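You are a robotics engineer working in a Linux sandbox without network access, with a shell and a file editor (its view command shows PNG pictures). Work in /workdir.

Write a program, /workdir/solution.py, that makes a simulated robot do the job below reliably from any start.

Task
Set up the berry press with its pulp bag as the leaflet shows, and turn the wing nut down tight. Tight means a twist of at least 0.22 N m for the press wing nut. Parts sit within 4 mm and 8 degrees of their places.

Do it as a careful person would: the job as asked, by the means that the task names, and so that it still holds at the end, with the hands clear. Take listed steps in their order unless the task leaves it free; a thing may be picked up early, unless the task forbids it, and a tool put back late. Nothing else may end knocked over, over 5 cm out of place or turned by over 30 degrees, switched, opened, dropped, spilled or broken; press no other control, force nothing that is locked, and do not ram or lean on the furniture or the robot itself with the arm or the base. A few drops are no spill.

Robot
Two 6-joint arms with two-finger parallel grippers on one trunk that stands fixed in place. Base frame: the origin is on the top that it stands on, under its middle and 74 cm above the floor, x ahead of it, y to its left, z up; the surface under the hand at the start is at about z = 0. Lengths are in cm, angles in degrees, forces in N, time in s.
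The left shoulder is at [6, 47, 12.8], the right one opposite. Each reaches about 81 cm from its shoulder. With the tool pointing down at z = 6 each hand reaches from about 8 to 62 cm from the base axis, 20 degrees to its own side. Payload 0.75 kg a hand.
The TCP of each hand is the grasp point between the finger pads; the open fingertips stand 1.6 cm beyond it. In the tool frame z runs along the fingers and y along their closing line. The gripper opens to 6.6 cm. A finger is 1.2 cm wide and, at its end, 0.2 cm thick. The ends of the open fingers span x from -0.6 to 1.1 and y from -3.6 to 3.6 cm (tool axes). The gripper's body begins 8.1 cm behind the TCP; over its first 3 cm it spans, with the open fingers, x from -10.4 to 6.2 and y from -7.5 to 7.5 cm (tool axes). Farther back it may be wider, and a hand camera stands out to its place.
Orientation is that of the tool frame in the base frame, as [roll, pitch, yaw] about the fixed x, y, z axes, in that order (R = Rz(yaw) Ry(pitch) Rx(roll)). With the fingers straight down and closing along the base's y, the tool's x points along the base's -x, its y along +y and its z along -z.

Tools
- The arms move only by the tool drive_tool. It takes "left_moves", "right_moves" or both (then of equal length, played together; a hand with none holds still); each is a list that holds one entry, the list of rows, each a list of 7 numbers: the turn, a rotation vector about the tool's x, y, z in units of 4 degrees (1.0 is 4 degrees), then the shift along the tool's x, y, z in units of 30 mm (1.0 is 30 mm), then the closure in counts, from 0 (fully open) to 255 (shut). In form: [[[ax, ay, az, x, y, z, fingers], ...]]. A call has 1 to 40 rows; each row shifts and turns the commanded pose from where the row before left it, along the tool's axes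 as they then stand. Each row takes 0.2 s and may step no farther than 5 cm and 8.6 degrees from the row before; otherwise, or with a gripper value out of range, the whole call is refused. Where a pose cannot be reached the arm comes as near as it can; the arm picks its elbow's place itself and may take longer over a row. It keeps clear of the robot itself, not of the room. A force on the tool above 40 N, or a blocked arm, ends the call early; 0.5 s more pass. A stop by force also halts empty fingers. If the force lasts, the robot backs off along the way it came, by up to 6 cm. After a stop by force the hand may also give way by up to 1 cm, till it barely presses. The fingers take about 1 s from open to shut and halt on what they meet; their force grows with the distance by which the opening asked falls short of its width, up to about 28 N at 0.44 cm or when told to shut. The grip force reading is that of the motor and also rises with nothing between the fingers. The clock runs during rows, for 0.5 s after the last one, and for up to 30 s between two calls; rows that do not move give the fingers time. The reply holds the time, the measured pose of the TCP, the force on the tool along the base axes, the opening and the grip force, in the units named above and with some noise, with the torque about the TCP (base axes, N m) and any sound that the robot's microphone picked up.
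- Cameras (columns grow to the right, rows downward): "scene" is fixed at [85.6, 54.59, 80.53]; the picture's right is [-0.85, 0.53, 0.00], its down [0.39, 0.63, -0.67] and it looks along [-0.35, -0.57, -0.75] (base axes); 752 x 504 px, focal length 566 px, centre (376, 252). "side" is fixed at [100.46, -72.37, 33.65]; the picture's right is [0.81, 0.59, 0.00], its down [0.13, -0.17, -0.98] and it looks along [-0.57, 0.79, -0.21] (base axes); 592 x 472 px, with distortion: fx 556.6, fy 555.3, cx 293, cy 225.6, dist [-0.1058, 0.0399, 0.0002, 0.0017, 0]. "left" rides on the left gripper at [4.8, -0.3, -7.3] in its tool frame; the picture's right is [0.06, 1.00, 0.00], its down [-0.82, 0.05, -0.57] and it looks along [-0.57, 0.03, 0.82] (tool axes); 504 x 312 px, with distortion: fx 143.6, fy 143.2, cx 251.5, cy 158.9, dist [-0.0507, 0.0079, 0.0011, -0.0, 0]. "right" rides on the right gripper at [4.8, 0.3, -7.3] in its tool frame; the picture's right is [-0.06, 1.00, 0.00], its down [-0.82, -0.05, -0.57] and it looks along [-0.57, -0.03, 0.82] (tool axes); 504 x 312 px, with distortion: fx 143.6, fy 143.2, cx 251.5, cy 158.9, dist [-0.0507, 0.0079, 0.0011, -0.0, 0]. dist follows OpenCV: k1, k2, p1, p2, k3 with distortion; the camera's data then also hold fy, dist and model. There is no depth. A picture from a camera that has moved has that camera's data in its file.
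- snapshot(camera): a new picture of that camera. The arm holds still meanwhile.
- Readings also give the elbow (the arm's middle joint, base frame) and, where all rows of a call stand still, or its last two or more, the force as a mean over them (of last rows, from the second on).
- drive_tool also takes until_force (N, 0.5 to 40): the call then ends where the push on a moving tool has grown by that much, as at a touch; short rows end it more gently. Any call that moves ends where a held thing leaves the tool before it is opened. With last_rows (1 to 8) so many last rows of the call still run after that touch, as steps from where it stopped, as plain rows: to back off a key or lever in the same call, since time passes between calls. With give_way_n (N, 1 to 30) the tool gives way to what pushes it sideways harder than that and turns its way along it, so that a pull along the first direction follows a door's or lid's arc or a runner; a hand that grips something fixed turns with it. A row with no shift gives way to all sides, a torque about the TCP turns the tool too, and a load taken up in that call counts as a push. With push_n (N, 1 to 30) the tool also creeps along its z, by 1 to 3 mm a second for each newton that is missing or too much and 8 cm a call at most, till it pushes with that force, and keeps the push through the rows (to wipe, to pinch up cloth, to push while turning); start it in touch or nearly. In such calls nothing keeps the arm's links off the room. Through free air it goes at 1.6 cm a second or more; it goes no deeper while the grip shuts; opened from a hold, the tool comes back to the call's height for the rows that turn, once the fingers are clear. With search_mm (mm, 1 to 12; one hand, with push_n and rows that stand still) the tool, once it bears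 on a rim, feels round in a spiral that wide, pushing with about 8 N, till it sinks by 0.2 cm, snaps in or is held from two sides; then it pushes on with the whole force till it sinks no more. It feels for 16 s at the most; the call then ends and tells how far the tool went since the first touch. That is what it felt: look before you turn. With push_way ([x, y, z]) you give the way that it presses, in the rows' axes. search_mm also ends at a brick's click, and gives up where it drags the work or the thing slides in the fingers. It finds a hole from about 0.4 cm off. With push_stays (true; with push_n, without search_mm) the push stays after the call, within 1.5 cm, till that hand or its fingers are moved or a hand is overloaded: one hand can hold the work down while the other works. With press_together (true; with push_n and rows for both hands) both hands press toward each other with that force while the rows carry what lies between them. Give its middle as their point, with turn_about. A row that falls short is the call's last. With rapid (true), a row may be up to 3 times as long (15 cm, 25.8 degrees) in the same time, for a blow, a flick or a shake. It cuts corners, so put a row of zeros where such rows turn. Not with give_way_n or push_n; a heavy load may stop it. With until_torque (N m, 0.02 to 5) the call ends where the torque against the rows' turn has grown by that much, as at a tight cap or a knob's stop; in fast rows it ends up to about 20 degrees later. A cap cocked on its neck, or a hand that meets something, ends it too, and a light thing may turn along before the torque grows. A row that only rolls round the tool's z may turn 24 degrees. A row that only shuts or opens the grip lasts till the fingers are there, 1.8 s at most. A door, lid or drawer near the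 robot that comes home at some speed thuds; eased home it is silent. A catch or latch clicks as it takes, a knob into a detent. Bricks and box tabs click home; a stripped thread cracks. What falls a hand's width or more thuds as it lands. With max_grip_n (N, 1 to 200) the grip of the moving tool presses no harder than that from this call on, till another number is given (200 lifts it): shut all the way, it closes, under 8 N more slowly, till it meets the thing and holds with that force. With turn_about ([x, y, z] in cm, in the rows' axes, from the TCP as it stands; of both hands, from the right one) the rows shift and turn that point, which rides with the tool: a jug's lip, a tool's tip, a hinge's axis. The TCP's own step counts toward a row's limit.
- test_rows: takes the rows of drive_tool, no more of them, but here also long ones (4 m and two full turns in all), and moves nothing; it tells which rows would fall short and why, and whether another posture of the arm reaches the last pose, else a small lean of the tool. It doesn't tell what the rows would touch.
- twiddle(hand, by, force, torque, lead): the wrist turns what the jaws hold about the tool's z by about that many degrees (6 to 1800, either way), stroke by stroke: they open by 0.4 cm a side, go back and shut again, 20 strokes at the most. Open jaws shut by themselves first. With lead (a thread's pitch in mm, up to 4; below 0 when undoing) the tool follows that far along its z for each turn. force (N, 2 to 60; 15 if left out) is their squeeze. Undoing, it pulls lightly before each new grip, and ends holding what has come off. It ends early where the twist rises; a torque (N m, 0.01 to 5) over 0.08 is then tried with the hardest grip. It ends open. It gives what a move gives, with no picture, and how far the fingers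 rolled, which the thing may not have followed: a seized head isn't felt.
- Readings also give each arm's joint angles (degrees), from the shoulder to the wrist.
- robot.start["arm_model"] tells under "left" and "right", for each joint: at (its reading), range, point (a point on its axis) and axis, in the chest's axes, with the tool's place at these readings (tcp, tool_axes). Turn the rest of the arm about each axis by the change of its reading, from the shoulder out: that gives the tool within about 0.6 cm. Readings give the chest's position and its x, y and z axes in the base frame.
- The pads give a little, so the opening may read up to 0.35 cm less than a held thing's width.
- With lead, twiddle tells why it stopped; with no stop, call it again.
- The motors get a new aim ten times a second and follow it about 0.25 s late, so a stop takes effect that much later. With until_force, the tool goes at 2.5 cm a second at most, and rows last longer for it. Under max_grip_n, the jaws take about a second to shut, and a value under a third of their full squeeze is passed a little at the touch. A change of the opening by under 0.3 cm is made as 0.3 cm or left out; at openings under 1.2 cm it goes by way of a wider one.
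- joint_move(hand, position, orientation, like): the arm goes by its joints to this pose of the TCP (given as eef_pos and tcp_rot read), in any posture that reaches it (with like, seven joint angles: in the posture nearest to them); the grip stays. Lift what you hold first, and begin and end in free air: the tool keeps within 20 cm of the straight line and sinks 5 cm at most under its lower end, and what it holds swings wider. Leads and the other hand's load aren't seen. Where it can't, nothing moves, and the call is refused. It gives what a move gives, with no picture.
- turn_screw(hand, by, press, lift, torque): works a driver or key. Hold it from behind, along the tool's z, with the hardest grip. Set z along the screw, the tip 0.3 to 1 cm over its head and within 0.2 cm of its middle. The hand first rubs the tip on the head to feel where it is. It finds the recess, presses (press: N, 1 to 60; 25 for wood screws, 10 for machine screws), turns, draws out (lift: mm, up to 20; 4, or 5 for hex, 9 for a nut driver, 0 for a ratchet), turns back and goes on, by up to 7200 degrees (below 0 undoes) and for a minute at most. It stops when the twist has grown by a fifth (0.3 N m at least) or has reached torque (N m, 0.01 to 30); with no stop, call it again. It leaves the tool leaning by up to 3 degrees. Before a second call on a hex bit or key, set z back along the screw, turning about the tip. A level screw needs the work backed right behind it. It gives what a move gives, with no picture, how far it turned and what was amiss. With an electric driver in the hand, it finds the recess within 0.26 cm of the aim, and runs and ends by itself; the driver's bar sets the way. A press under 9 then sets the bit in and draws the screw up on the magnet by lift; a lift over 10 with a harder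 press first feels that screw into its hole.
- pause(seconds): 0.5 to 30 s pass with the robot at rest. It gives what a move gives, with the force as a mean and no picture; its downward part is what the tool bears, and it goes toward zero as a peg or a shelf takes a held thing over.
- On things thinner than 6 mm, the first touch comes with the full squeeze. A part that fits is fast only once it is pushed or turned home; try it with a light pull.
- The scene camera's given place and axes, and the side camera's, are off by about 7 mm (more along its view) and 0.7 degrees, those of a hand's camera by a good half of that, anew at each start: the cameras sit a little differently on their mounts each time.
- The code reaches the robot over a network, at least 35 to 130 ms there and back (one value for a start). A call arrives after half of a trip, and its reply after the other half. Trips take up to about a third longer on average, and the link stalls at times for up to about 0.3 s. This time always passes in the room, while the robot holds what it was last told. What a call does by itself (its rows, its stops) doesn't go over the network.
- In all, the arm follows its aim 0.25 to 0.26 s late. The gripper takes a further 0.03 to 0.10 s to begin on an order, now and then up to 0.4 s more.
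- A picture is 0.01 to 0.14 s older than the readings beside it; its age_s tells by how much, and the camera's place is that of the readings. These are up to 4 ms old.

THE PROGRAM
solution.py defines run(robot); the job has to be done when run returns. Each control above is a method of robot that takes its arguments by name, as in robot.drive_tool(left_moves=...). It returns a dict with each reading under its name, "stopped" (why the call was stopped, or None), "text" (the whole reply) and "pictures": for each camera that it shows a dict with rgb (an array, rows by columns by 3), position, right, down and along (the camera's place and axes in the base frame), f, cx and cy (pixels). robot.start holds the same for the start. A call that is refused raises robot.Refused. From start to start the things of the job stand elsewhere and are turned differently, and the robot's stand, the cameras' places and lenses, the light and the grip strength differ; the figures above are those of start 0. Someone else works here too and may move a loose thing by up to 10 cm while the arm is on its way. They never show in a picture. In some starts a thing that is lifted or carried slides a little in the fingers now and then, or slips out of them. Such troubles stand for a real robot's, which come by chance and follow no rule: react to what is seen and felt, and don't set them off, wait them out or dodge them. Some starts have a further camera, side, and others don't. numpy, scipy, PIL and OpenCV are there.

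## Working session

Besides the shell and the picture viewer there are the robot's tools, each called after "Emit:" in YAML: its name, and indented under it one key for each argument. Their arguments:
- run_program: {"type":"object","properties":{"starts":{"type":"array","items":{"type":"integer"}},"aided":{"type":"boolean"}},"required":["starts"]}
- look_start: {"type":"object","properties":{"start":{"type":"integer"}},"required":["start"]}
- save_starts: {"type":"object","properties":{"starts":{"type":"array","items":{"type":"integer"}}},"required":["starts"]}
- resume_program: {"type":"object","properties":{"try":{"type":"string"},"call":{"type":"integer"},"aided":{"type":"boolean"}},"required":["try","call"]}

Start 0 reads:
time_s: 0.0
left_eef_pos: [31.45, 16.17, 24.29]
left_tcp_rot: [179.1, -0.8, 179.7]
left_force: [-0.4, 0.1, -0.4]
left_moment: [-0.01, -0.01, 0.01]
left_gripper_width: 6.6
left_finger_force: 0.1
left_joint angles: [50.4, 8.9, 0.0, 75.9, 0.1, 96.5, 50.1]
left_elbow: [12.7, 38.87, 41.5]
right_eef_pos: [34.37, -7.32, 24.13]
right_tcp_rot: [-178.9, -0.8, -179.4]
right_force: [-1.5, -0.4, -0.4]
right_moment: [0.02, -0.02, -0.01]
right_gripper_width: 6.6
right_finger_force: 0.0
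right_joint angles: [54.4, 31.0, 0.0, 42.2, 0.1, 108.2, 53.8]
right_elbow: [17.91, -30.3, 35.49]
chest position: [-0.0, -0.01, 12.81]
chest axes: [[1.0, -0.0003, 0.0], [0.0003, 1.0, 0.0], [0.0, 0.0, 1.0]]
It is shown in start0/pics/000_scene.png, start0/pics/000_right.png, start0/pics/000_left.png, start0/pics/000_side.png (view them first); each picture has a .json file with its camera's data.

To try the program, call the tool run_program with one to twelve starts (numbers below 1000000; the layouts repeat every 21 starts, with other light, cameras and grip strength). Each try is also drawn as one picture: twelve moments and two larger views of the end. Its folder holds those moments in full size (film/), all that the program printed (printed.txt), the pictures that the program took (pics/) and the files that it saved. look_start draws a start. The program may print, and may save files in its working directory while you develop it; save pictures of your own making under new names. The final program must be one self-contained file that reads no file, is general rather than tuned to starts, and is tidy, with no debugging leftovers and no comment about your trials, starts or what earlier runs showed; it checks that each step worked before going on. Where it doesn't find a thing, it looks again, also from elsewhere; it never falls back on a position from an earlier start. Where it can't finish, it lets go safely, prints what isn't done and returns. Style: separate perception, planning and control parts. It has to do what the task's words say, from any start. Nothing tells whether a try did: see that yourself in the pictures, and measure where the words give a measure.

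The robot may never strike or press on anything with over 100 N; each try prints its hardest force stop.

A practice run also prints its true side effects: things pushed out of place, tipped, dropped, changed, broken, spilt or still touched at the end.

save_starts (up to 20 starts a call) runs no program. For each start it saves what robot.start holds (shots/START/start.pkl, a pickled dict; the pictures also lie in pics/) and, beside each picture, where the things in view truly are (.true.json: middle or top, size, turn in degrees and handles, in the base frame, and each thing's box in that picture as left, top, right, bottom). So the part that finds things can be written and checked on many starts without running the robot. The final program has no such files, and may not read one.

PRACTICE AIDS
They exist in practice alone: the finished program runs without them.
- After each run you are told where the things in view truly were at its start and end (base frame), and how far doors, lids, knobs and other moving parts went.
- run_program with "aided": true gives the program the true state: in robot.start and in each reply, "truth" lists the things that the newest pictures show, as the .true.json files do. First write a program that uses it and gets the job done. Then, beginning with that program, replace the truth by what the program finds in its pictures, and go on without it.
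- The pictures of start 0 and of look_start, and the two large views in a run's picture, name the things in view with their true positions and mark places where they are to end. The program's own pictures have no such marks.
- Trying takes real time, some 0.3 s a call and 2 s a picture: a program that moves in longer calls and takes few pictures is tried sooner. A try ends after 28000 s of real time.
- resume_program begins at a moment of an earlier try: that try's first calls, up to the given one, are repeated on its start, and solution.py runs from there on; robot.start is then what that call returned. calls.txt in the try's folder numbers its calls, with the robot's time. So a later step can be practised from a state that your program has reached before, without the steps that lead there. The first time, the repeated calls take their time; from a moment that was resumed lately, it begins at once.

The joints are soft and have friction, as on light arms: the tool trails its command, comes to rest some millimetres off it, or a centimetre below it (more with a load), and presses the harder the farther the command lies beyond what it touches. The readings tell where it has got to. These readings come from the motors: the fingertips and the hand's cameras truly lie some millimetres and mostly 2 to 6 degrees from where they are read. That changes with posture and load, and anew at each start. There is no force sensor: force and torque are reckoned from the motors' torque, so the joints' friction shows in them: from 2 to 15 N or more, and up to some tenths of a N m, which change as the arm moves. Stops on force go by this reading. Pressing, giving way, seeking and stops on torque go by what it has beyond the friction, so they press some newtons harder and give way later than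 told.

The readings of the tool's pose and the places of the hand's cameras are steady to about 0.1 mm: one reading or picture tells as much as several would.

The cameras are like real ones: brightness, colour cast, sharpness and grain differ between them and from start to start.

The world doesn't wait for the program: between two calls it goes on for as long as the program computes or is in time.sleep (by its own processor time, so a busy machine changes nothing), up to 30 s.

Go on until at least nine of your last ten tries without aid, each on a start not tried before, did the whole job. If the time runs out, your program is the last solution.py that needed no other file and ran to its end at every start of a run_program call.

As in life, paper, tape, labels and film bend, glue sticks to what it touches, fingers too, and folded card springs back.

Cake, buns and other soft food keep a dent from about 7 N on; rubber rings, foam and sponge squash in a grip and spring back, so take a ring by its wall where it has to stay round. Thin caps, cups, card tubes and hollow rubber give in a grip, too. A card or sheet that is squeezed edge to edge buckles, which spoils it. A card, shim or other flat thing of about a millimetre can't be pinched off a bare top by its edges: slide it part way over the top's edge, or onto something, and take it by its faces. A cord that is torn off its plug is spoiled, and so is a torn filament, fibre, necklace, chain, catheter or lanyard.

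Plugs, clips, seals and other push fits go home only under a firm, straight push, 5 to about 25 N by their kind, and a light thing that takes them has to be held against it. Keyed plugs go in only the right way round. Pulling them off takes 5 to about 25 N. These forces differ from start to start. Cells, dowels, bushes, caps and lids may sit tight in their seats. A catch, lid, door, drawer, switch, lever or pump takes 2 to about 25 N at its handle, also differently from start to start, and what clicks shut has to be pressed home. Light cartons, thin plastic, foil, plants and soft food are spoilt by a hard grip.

```bash
cd /workdir; ls -laR . | head -50; cat start0/pics/*.json; nproc; free -g; python3 -c "import cv2, scipy, numpy; print(cv2.__version__, scipy.__version__, numpy.__version__)"; pip list 2>/dev/null
```

```text
.:
total 16
drwxr-xr-x  4 agent agent 4096 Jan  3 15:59 .
drwxr-xr-x 22 root  root  4096 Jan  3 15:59 ..
drwxr-xr-x  2 agent agent 4096 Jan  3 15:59 pics
drwxr-xr-x  3 agent agent 4096 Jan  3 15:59 start0

./pics:
total 8
drwxr-xr-x 2 agent agent 4096 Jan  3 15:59 .
drwxr-xr-x 4 agent agent 4096 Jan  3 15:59 ..

./start0:
total 12
drwxr-xr-x 3 agent agent 4096 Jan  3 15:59 .
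drwxr-xr-x 4 agent agent 4096 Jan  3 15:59 ..
drwxr-xr-x 2 agent agent 4096 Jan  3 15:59 pics

./start0/pics:
total 1412
drwxr-xr-x 2 agent agent   4096 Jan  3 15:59 .
drwxr-xr-x 3 agent agent   4096 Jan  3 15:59 ..
-rw-r--r-- 1 agent agent    268 Jan  1  1970 000_left.json
-rw-r--r-- 1 agent agent 247764 Jan  1  1970 000_left.png
-rw-r--r-- 1 agent agent    271 Jan  1  1970 000_right.json
-rw-r--r-- 1 agent agent 234722 Jan  1  1970 000_right.png
-rw-r--r-- 1 agent agent    193 Jan  1  1970 000_scene.json
-rw-r--r-- 1 agent agent 549815 Jan  1  1970 000_scene.png
-rw-r--r-- 1 agent agent    271 Jan  1  1970 000_side.json
-rw-r--r-- 1 agent agent 378784 Jan  1  1970 000_side.png
{"position": [26.84, 15.8, 31.61], "right": [-0.0533, 0.9984, 0.018], "down": [0.825, 0.0339, 0.5642], "along": [0.5627, 0.0449, -0.8255], "f": 143.6, "cx": 251.5, "cy": 158.9, "fy": 143.2, "dist": [-0.0507, 0.0079, 0.0011, -0.0, 0], "model": "radial", "age_s": 0.037}{"position": [29.73, -6.9, 31.51], "right": [0.0503, 0.9986, -0.0188], "down": [0.8252, -0.0309, 0.564], "along": [0.5626, -0.0439, -0.8255], "f": 143.6, "cx": 251.5, "cy": 158.9, "fy": 143.2, "dist": [-0.0507, 0.0079, 0.0011, -0.0, 0], "model": "radial", "age_s": 0.045}{"position": [85.6, 54.59, 80.53], "right": [-0.8511, 0.525, 0.0], "down": [0.3912, 0.6342, -0.6669], "along": [-0.3501, -0.5676, -0.7451], "f": 565.5, "cx": 376.0, "cy": 252.0, "age_s": 0.103}{"position": [100.46, -72.37, 33.65], "right": [0.8085, 0.5885, 0.0], "down": [0.126, -0.173, -0.9768], "along": [-0.5749, 0.7898, -0.214], "f": 556.6, "cx": 293.0, "cy": 225.6, "fy": 555.3, "dist": [-0.1058, 0.0399, 0.0002, 0.0017, 0], "model": "radial", "age_s": 0.107}2
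               total        used        free      shared  buff/cache   available
Mem:               3           0           3           0           0           3
Swap:              0           0           0
4.12.0 1.16.1 2.3.5
```

View /workdir/start0/pics/000_scene.png

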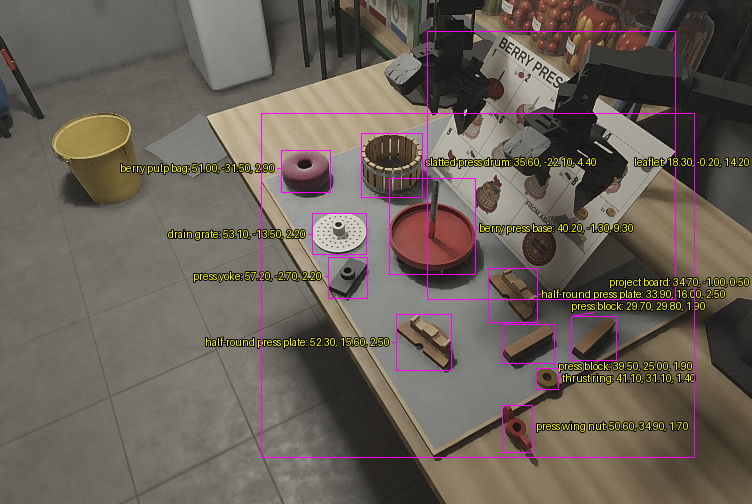

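View /workdir/start0/pics/000_right.png

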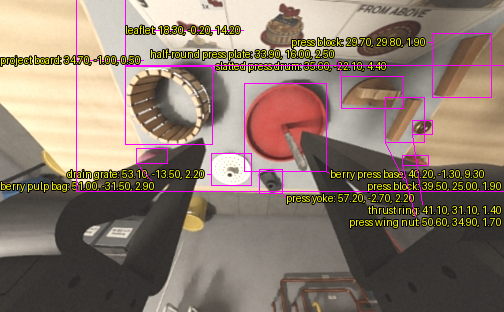

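View /workdir/start0/pics/000_left.png

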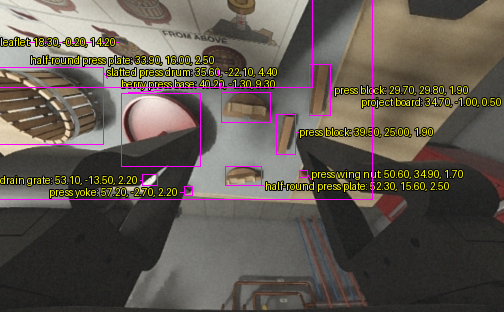

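View /workdir/start0/pics/000_side.png

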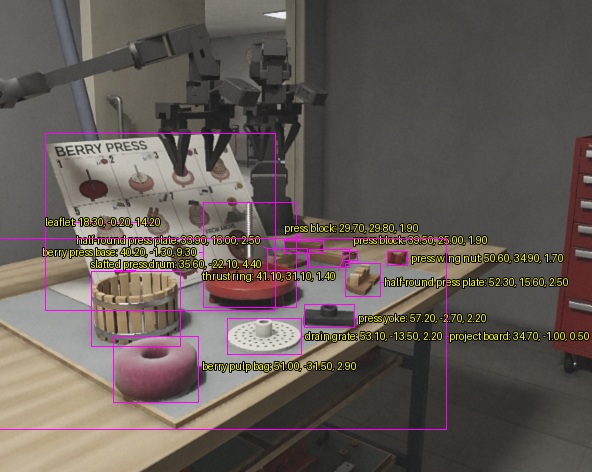

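Emit:
save_starts:
  starts: [0,1,2,3,4,5,6,7,8,9,10,11,12,13,14,15,16,17,18,19]

```text
shots/0: start.pkl, pics/000_scene.true.json, pics/000_right.true.json, pics/000_left.true.json, pics/000_side.true.json
shots/1: start.pkl, pics/000_scene.true.json, pics/000_right.true.json, pics/000_left.true.json, pics/000_side.true.json
shots/2: start.pkl, pics/000_scene.true.json, pics/000_right.true.json, pics/000_left.true.json, pics/000_side.true.json
shots/3: start.pkl, pics/000_scene.true.json, pics/000_right.true.json, pics/000_left.true.json, pics/000_side.true.json
shots/4: start.pkl, pics/000_scene.true.json, pics/000_right.true.json, pics/000_left.true.json, pics/000_side.true.json
shots/5: start.pkl, pics/000_scene.true.json, pics/000_right.true.json, pics/000_left.true.json, pics/000_side.true.json
shots/6: start.pkl, pics/000_scene.true.json, pics/000_right.true.json, pics/000_left.true.json, pics/000_side.true.json
shots/7: start.pkl, pics/000_scene.true.json, pics/000_right.true.json, pics/000_left.true.json, pics/000_side.true.json
shots/8: start.pkl, pics/000_scene.true.json, pics/000_right.true.json, pics/000_left.true.json, pics/000_side.true.json
shots/9: start.pkl, pics/000_scene.true.json, pics/000_right.true.json, pics/000_left.true.json, pics/000_side.true.json
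shots/10: start.pkl, pics/000_scene.true.json, pics/000_right.true.json, pics/000_left.true.json, pics/000_side.true.json
shots/11: start.pkl, pics/000_scene.true.json, pics/000_right.true.json, pics/000_left.true.json, pics/000_side.true.json
shots/12: start.pkl, pics/000_scene.true.json, pics/000_right.true.json, pics/000_left.true.json, pics/000_side.true.json
shots/13: start.pkl, pics/000_scene.true.json, pics/000_right.true.json, pics/000_left.true.json, pics/000_side.true.json
shots/14: start.pkl, pics/000_scene.true.json, pics/000_right.true.json, pics/000_left.true.json, pics/000_side.true.json
shots/15: start.pkl, pics/000_scene.true.json, pics/000_right.true.json, pics/000_left.true.json, pics/000_side.true.json
shots/16: start.pkl, pics/000_scene.true.json, pics/000_right.true.json, pics/000_left.true.json, pics/000_side.true.json
shots/17: start.pkl, pics/000_scene.true.json, pics/000_right.true.json, pics/000_left.true.json, pics/000_side.true.json
shots/18: start.pkl, pics/000_scene.true.json, pics/000_right.true.json, pics/000_left.true.json, pics/000_side.true.json
shots/19: start.pkl, pics/000_scene.true.json, pics/000_right.true.json, pics/000_left.true.json, pics/000_side.true.json
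```

```bash
cd /workdir; ls -la shots/0 shots/0/pics; cat shots/0/pics/000_scene.true.json; python3 -c "
import pickle
d=pickle.load(open('shots/0/start.pkl','rb'))
for k,v in d.items():
    if k=='pictures':
        for c,p in v.items(): print(c,{a:(b if a!='rgb' else b.shape) for a,b in p.items()})
    else: print(k,v)
"
```

```text
shots/0:
total 2868
drwxr-xr-x  3 agent agent    4096 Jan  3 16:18 .
drwxr-xr-x 22 agent agent    4096 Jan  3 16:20 ..
drwxr-xr-x  2 agent agent    4096 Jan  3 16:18 pics
-rw-r--r--  1 agent agent 2924111 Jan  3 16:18 start.pkl

shots/0/pics:
total 1416
drwxr-xr-x 2 agent agent   4096 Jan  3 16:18 .
drwxr-xr-x 3 agent agent   4096 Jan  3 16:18 ..
-rw-r--r-- 1 agent agent    268 Jan  1  1970 000_left.json
-rw-r--r-- 1 agent agent 245278 Jan  1  1970 000_left.png
-rw-r--r-- 1 agent agent   2081 Jan  1  1970 000_left.true.json
-rw-r--r-- 1 agent agent    271 Jan  1  1970 000_right.json
-rw-r--r-- 1 agent agent 227115 Jan  1  1970 000_right.png
-rw-r--r-- 1 agent agent   2107 Jan  1  1970 000_right.true.json
-rw-r--r-- 1 agent agent    193 Jan  1  1970 000_scene.json
-rw-r--r-- 1 agent agent 551978 Jan  1  1970 000_scene.png
-rw-r--r-- 1 agent agent   2145 Jan  1  1970 000_scene.true.json
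-rw-r--r-- 1 agent agent    271 Jan  1  1970 000_side.json
-rw-r--r-- 1 agent agent 377263 Jan  1  1970 000_side.png
-rw-r--r-- 1 agent agent   2144 Jan  1  1970 000_side.true.json
{"time_s": 0.0, "things": [{"name": "berry press base", "centre": [40.2, -1.3, 9.3], "size": [15.8, 15.8, 16.8], "yaw": 87.0, "tilt": 0, "foot_top_z": [0.9, 17.7], "box": [389, 178, 475, 274]}, {"name": "drain grate", "centre": [53.1, -13.5, 2.2], "size": [10.5, 10.5, 2.6], "yaw": 87.0, "tilt": 0, "foot_top_z": [0.9, 3.5], "box": [312, 213, 366, 254]}, {"name": "berry pulp bag", "centre": [51.0, -31.5, 2.9], "size": [10.0, 10.0, 4.0], "yaw": 25.0, "tilt": 0, "foot_top_z": [0.9, 4.9], "box": [281, 150, 330, 192]}, {"name": "slatted press drum", "centre": [35.6, -22.1, 4.4], "size": [12.4, 12.4, 7.0], "yaw": 87.0, "tilt": 0, "foot_top_z": [0.9, 7.9], "box": [361, 133, 422, 197]}, {"name": "half-round press plate", "centre": [33.9, 16.0, 2.5], "size": [10.4, 5.1, 3.2], "yaw": 87.0, "tilt": 0, "foot_top_z": [0.9, 4.1], "box": [488, 268, 537, 322]}, {"name": "press block", "centre": [39.5, 25.0, 1.9], "size": [1.8, 9.0, 2.0], "yaw": 89.0, "tilt": 0, "foot_top_z": [0.9, 2.9], "box": [502, 324, 554, 363]}, {"name": "half-round press plate", "centre": [52.3, 15.6, 2.5], "size": [10.4, 5.1, 3.2], "yaw": 103.0, "tilt": 0, "foot_top_z": [0.9, 4.1], "box": [396, 314, 451, 370]}, {"name": "press block", "centre": [29.7, 29.8, 1.9], "size": [1.8, 9.0, 2.0], "yaw": -81.0, "tilt": 0, "foot_top_z": [0.9, 2.9], "box": [571, 316, 616, 360]}, {"name": "press yoke", "centre": [57.2, -2.7, 2.2], "size": [7.6, 3.6, 2.5], "yaw": 30.0, "tilt": 0, "foot_top_z": [0.9, 3.4], "box": [328, 257, 367, 298]}, {"name": "thrust ring", "centre": [41.1, 31.1, 1.4], "size": [3.2, 3.2, 1.0], "yaw": -81.0, "tilt": 0, "foot_top_z": [0.9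, 1.9], "box": [536, 368, 558, 389]}, {"name": "press wing nut", "centre": [50.6, 34.9, 1.7], "size": [6.6, 2.6, 2.8], "yaw": -98.0, "tilt": 10, "foot_top_z": [-0.3, 3.6], "box": [502, 405, 532, 452]}, {"name": "leaflet", "centre": [18.3, -0.2, 14.2], "size": [42.0, 19.3, 26.5], "yaw": 87.0, "tilt": 0, "foot_top_z": [0.9, 27.4], "box": [427, 31, 675, 299]}, {"name": "project board", "centre": [34.7, -1.0, 0.5], "size": [68.0, 53.0, 0.9], "yaw": 87.0, "tilt": 0, "foot_top_z": [0.0, 0.9], "box": [261, 113, 694, 457]}]}stopped None
text time_s: 0.0
left_eef_pos: [31.45, 16.17, 24.29]
left_tcp_rot: [179.1, -0.8, 179.7]
left_force: [-0.4, 0.1, -0.4]
left_moment: [-0.01, -0.01, 0.01]
left_gripper_width: 6.6
left_finger_force: 0.1
left_joint angles: [50.4, 8.9, 0.0, 75.9, 0.1, 96.5, 50.1]
left_elbow: [12.7, 38.87, 41.5]
right_eef_pos: [34.37, -7.32, 24.13]
right_tcp_rot: [-178.9, -0.8, -179.4]
right_force: [-1.5, -0.4, -0.4]
right_moment: [0.02, -0.02, -0.01]
right_gripper_width: 6.6
right_finger_force: 0.0
right_joint angles: [54.4, 31.0, 0.0, 42.2, 0.1, 108.2, 53.8]
right_elbow: [17.91, -30.3, 35.49]
chest position: [-0.0, -0.01, 12.81]
chest axes: [[1.0, -0.0003, 0.0], [0.0003, 1.0, 0.0], [0.0, 0.0, 1.0]]
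time_s 0.0
left_eef_pos [31.45, 16.17, 24.29]
left_tcp_rot [179.1, -0.8, 179.7]
left_force [-0.4, 0.1, -0.4]
left_moment [-0.01, -0.01, 0.01]
left_gripper_width 6.6
left_finger_force 0.1
left_joint angles [50.4, 8.9, 0.0, 75.9, 0.1, 96.5, 50.1]
left_elbow [12.7, 38.87, 41.5]
right_eef_pos [34.37, -7.32, 24.13]
right_tcp_rot [-178.9, -0.8, -179.4]
right_force [-1.5, -0.4, -0.4]
right_moment [0.02, -0.02, -0.01]
right_gripper_width 6.6
right_finger_force 0.0
right_joint angles [54.4, 31.0, 0.0, 42.2, 0.1, 108.2, 53.8]
right_elbow [17.91, -30.3, 35.49]
chest position [-0.0, -0.01, 12.81]
chest axes [[1.0, -0.0003, 0.0], [0.0003, 1.0, 0.0], [0.0, 0.0, 1.0]]
scene {'position': array([85.6 , 54.59, 80.53]), 'right': array([-0.8511,  0.525 ,  0.    ]), 'down': array([ 0.3912,  0.6342, -0.6669]), 'along': array([-0.3501, -0.5676, -0.7451]), 'f': 565.5, 'cx': 376.0, 'cy': 252.0, 'age_s': 0.103, 'rgb': (504, 752, 3)}
right {'position': array([29.73, -6.9 , 31.51]), 'right': array([ 0.0503,  0.9986, -0.0188]), 'down': array([ 0.8252, -0.0309,  0.564 ]), 'along': array([ 0.5626, -0.0439, -0.8255]), 'f': 143.6, 'cx': 251.5, 'cy': 158.9, 'fy': 143.2, 'dist': array([-0.0507,  0.0079,  0.0011, -0.    ,  0.    ]), 'model': 'radial', 'age_s': 0.045, 'rgb': (312, 504, 3)}
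left {'position': array([26.84, 15.8 , 31.61]), 'right': array([-0.0533,  0.9984,  0.018 ]), 'down': array([0.825 , 0.0339, 0.5642]), 'along': array([ 0.5627,  0.0449, -0.8255]), 'f': 143.6, 'cx': 251.5, 'cy': 158.9, 'fy': 143.2, 'dist': array([-0.0507,  0.0079,  0.0011, -0.    ,  0.    ]), 'model': 'radial', 'age_s': 0.037, 'rgb': (312, 504, 3)}
side {'position': array([100.46, -72.37,  33.65]), 'right': array([0.8085, 0.5885, 0.    ]), 'down': array([ 0.126 , -0.173 , -0.9768]), 'along': array([-0.5749,  0.7898, -0.214 ]), 'f': 556.6, 'cx': 293.0, 'cy': 225.6, 'fy': 555.3, 'dist': array([-0.1058,  0.0399,  0.0002,  0.0017,  0.    ]), 'model': 'radial', 'age_s': 0.107, 'rgb': (472, 592, 3)}
arm_model {'left': {'at': [50.43, 8.9, 0.01, 75.87, 0.08, 96.49, 50.08], 'range': [[-175.0, 175.0], [-104.0, 70.0], [0.0, 0.0], [2.0, 178.0], [-175.0, 175.0], [-105.0, 126.0], [-175.0, 175.0]], 'point': [[6.0, 47.0, -4.8], [6.0, 47.0, 0.0], [6.0, 47.0, 0.0], [12.7, 38.89, 28.72], [25.39, 23.54, 30.55], [31.74, 15.86, 31.46], [31.58, 16.03, 20.98]], 'axis': [[0.0, 0.0, -1.0], [0.7708, 0.6371, 0.0], [0.0, 0.0, 0.0], [0.7708, 0.6371, 0.0], [-0.6344, 0.7676, -0.0912], [0.7709, 0.637, -0.0015], [0.0151, -0.016, 0.9998]], 'slides': [False, False, False, False, False, False, False], 'tcp': [31.44, 16.18, 11.49], 'tool_axes': [[-0.9999, 0.0052, 0.0144], [0.0055, 0.9999, 0.0159], [-0.0143, 0.016, -0.9998]]}, 'right': {'at': [54.44, 31.0, 0.0, 42.25, 0.08, 108.17, 53.82], 'range': [[-175.0, 175.0], [-104.0, 70.0], [0.0, 0.0], [2.0, 178.0], [-175.0, 175.0], [-105.0, 126.0], [-175.0, 175.0]], 'point': [[6.0, -47.0, -4.8], [6.0, -47.0, 0.0], [6.0, -47.0, 0.0], [17.95, -30.28, 22.65], [29.09, -14.7, 28.42], [34.66, -6.91, 31.3], [34.5, -7.11, 20.83]], 'axis': [[0.0, 0.0, 1.0], [-0.8135, 0.5816, 0.0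], [0.0, 0.0, 0.0], [-0.8135, 0.5816, 0.0], [0.5569, 0.7789, 0.2883], [-0.8137, 0.5813, 0.0013], [-0.0154, -0.0192, -0.9997]], 'slides': [False, False, False, False, False, False, False], 'tcp': [34.36, -7.3, 11.33], 'tool_axes': [[-0.9998, -0.0102, 0.0148], [-0.0105, 0.9998, -0.019], [-0.0146, -0.0192, -0.9997]]}}
```

Emit:
save_starts:
  starts: [20,21,22,23,24,25,26,27,28,29,30,31,32,33,34,35,36,37,38,39]

```text
shots/20: start.pkl, pics/000_scene.true.json, pics/000_right.true.json, pics/000_left.true.json, pics/000_side.true.json
shots/21: start.pkl, pics/000_scene.true.json, pics/000_right.true.json, pics/000_left.true.json, pics/000_side.true.json
shots/22: start.pkl, pics/000_scene.true.json, pics/000_right.true.json, pics/000_left.true.json, pics/000_side.true.json
shots/23: start.pkl, pics/000_scene.true.json, pics/000_right.true.json, pics/000_left.true.json, pics/000_side.true.json
shots/24: start.pkl, pics/000_scene.true.json, pics/000_right.true.json, pics/000_left.true.json, pics/000_side.true.json
shots/25: start.pkl, pics/000_scene.true.json, pics/000_right.true.json, pics/000_left.true.json, pics/000_side.true.json
shots/26: start.pkl, pics/000_scene.true.json, pics/000_right.true.json, pics/000_left.true.json, pics/000_side.true.json
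shots/27: start.pkl, pics/000_scene.true.json, pics/000_right.true.json, pics/000_left.true.json, pics/000_side.true.json
shots/28: start.pkl, pics/000_scene.true.json, pics/000_right.true.json, pics/000_left.true.json, pics/000_side.true.json
shots/29: start.pkl, pics/000_scene.true.json, pics/000_right.true.json, pics/000_left.true.json, pics/000_side.true.json
shots/30: start.pkl, pics/000_scene.true.json, pics/000_right.true.json, pics/000_left.true.json, pics/000_side.true.json
shots/31: start.pkl, pics/000_scene.true.json, pics/000_right.true.json, pics/000_left.true.json, pics/000_side.true.json
shots/32: start.pkl, pics/000_scene.true.json, pics/000_right.true.json, pics/000_left.true.json, pics/000_side.true.json
shots/33: start.pkl, pics/000_scene.true.json, pics/000_right.true.json, pics/000_left.true.json, pics/000_side.true.json
shots/34: start.pkl, pics/000_scene.true.json, pics/000_right.true.json, pics/000_left.true.json, pics/000_side.true.json
shots/35: start.pkl, pics/000_scene.true.json, pics/000_right.true.json, pics/000_left.true.json, pics/000_side.true.json
shots/36: start.pkl, pics/000_scene.true.json, pics/000_right.true.json, pics/000_left.true.json, pics/000_side.true.json
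shots/37: start.pkl, pics/000_scene.true.json, pics/000_right.true.json, pics/000_left.true.json, pics/000_side.true.json
shots/38: start.pkl, pics/000_scene.true.json, pics/000_right.true.json, pics/000_left.true.json, pics/000_side.true.json
shots/39: start.pkl, pics/000_scene.true.json, pics/000_right.true.json, pics/000_left.true.json, pics/000_side.true.json
```

```bash
cd /workdir; mkdir -p tmp; cat > mont.py <<'E'
import sys, cv2, numpy as np
def mont(files, out, cols=3, scale=1.0, labels=None):
    ims=[cv2.imread(f) if isinstance(f,str) else f for f in files]
    ims=[cv2.resize(i,None,fx=scale,fy=scale,interpolation=cv2.INTER_CUBIC if scale>1 else cv2.INTER_AREA) for i in ims]
    h=max(i.shape[0] for i in ims); w=max(i.shape[1] for i in ims)
    rows=(len(ims)+cols-1)//cols
    M=np.zeros((rows*h,cols*w,3),np.uint8)
    for k,i in enumerate(ims):
        r,c=divmod(k,cols); M[r*h:r*h+i.shape[0],c*w:c*w+i.shape[1]]=i
        if labels: cv2.putText(M,str(labels[k]),(c*w+4,r*h+18),0,0.6,(0,255,255),2)
    cv2.imwrite(out,M)
E
python3 -c "
from mont import *
mont([f'shots/{i}/pics/000_scene.png' for i in range(0,9)],'tmp/a.png',3,0.85,list(range(9)))
mont([f'shots/{i}/pics/000_scene.png' for i in range(9,21)],'tmp/b.png',3,0.85,list(range(9,21)))
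"
python3 - <<'E'
import json
for s in range(24):
    t=json.load(open(f'/workdir/shots/{s}/pics/000_scene.true.json'))['things']
    print(s,'; '.join(f"{x['name'].split()[-1]} {x['centre'][0]:.0f},{x['centre'][1]:.0f},{x['yaw']:.0f}"+(f" t{x['tilt']}" if x['tilt'] else '') for x in t))
E
```

```text
0 base 40,-1,87; grate 53,-14,87; bag 51,-32,25; drum 36,-22,87; plate 34,16,87; block 40,25,89; plate 52,16,103; block 30,30,-81; yoke 57,-3,30; ring 41,31,-81; nut 51,35,-98 t10; leaflet 18,-0,87; board 35,-1,87
1 base 51,1,97; grate 62,-12,100; bag 63,-32,-7 t10; drum 50,-20,97; plate 42,17,97; block 46,27,99; plate 65,21,-29; block 46,36,4 t9; yoke 60,32,-145; ring 53,15,-121; nut 36,33,107; leaflet 29,-1,97; board 46,1,97
2 base 40,-0,84; grate 52,-13,84; bag 48,-36,-170; drum 34,-21,84; plate 35,17,84; block 41,26,86; plate 45,35,-102 t8; block 58,20,90; yoke 47,17,-101; ring 59,-1,-81; nut 56,34,-76 t12; leaflet 18,2,84; board 34,0,84
3 base 41,1,93; grate 55,-10,93; bag 60,-25,92; drum 41,-25,153; plate 33,17,93; block 37,27,95; plate 43,18,-87; block 26,30,19; yoke 54,21,-6; ring 63,-0,-90 t22; nut 59,27,161; leaflet 19,-0,93; board 35,0,93
4 base 41,-2,91; grate 55,-13,91; bag 58,-28,-178; drum 38,-23,91; plate 34,15,91; block 39,24,93; plate 44,15,-89; block 58,23,91; yoke 60,17,-136; ring 55,-3,-38; nut 55,28,173; leaflet 19,-2,91; board 36,-2,91
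5 base 43,-5,98; grate 62,-13,-153; bag 62,-34,-148; drum 43,-26,98; plate 34,11,98; block 37,21,100; plate 44,12,-82; block 36,28,-92; yoke 58,28,-80; ring 64,14,-49; nut 47,25,17; leaflet 22,-8,98; board 38,-6,98
6 base 43,-4,83; grate 60,-6,151; bag 51,-34,-83; drum 37,-25,83; plate 38,14,83; block 45,22,85; plate 48,12,-97; block 35,27,-163; yoke 62,21,19; ring 54,26,-158; nut 64,7,-122; leaflet 22,-1,83; board 38,-4,83
7 base 43,-2,87; grate 58,-15,-82; bag 53,-37,95; drum 38,-23,87; plate 37,15,87; block 42,24,89; plate 50,15,113; block 34,27,5; yoke 61,18,-47; ring 65,3,-39 t25; nut 54,34,40 t90; leaflet 21,-1,87; board 37,-2,87
8 base 41,-3,85; grate 53,-16,85; bag 51,-37,-64; drum 36,-24,85; plate 39,16,14; block 41,23,87; plate 63,21,81; block 32,28,-95; yoke 60,10,59; ring 59,-4,-119; nut 55,29,-31; leaflet 19,-1,85; board 35,-3,85
9 base 43,1,93; grate 60,-2,110; bag 57,-33,-135 t11; drum 41,-20,93; plate 35,18,93; block 39,29,-63; plate 52,24,91; block 61,31,-154; yoke 52,37,-166 t15; ring 57,14,-155; nut 62,14,86; leaflet 22,-0,93; board 38,1,93
10 base 46,-2,83; grate 61,-9,158; bag 57,-35,49; drum 40,-22,83; plate 41,16,83; block 47,24,85; plate 51,14,-97; block 44,31,69; yoke 62,6,-126; ring 68,24,81; nut 60,30,125; leaflet 24,1,83; board 41,-2,83
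11 base 45,-0,89; grate 63,-4,-9; bag 56,-30,-151; drum 41,-21,89; plate 38,17,89; block 43,26,91; plate 48,17,-91; block 38,34,34; yoke 61,15,-165; ring 62,33,-63; nut 60,23,-45; leaflet 23,0,89; board 39,-0,89
12 base 43,-3,89; grate 56,-14,89; bag 59,-29,28; drum 40,-28,110; plate 36,14,89; block 32,24,99; plate 45,30,-16; block 58,19,-169; yoke 60,-3,-176; ring 50,9,-118; nut 57,28,171; leaflet 21,-3,89; board 37,-3,89
13 base 39,-1,87; grate 52,-13,87; bag 50,-31,98; drum 35,-22,87; plate 33,16,87; block 38,25,89; plate 43,16,-93; block 39,30,85; yoke 55,12,137; ring 60,0,-43; nut 59,31,-107; leaflet 17,0,87; board 34,-1,87
14 base 46,-4,85; grate 62,-8,-104; bag 61,-36,101; drum 42,-25,180; plate 40,14,85; block 42,22,91; plate 50,13,-95; block 44,30,180; yoke 64,8,-118; ring 49,-15,-8; nut 62,29,17; leaflet 24,-2,85; board 40,-3,85
15 base 40,0,83; grate 56,-12,-6; bag 52,-32,-172; drum 36,-23,83; plate 35,18,83; block 38,28,-122; plate 45,17,-97; block 65,30,178; yoke 56,18,152; ring 55,-2,-87; nut 55,32,-65; leaflet 18,3,83; board 35,1,83
16 base 42,1,94; grate 60,-10,-148; bag 58,-31,27; drum 41,-19,177; plate 34,17,94; block 38,27,96; plate 45,19,-65; block 35,35,135 t13; yoke 61,17,-94; ring 55,1,0; nut 60,36,-79; leaflet 20,-1,94; board 37,1,94
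17 base 43,0,95; grate 58,-10,95; bag 56,-32,83; drum 42,-20,-81; plate 35,17,95; block 39,26,97; plate 45,18,-85; block 36,33,-61; yoke 62,17,-97; ring 62,4,7; nut 28,30,-74; leaflet 21,-1,95; board 38,0,95
18 base 43,4,93; grate 61,0,-129; bag 58,-28,-89; drum 42,-16,-113; plate 35,21,93; block 29,30,93; plate 45,21,-87; block 47,38,136; yoke 55,22,-142; ring 46,30,54; nut 60,38,-99; board 38,4,93; leaflet 21,3,93
19 base 42,3,96; grate 60,3,-38; bag 58,-19,176; drum 41,-18,96; plate 34,19,96; block 38,29,98; plate 44,20,-84; block 45,36,-8; yoke 56,24,-153; ring 58,14,137; nut 55,37,-121; leaflet 21,0,96; board 37,2,96
20 base 46,-3,84; grate 63,-7,148; bag 55,-34,-34; drum 41,-24,84; plate 41,14,84; block 47,23,86; plate 51,14,-96; block 39,26,160; yoke 63,27,-24; ring 67,21,21; nut 47,27,-3; leaflet 24,-1,84; board 41,-3,84
21 base 40,-1,87; grate 53,-14,87; bag 51,-32,25; drum 36,-22,87; plate 34,16,87; block 40,25,89; plate 52,16,103; block 30,30,-81; yoke 57,-3,30; ring 41,31,-81; nut 51,35,-98 t10; leaflet 18,-0,87; board 35,-1,87
22 base 51,1,97; grate 62,-12,100; bag 63,-32,-7 t10; drum 50,-20,97; plate 42,17,97; block 46,27,99; plate 65,21,-29; block 46,36,4 t9; yoke 60,32,-145; ring 53,15,-121; nut 36,33,107; leaflet 29,-1,97; board 46,1,97
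23 base 40,-0,84; grate 52,-13,84; bag 48,-36,-170; drum 34,-21,84; plate 35,17,84; block 41,26,86; plate 45,35,-102 t8; block 58,20,90; yoke 47,17,-101; ring 59,-1,-81; nut 56,34,-76 t12; leaflet 18,2,84; board 34,0,84
```

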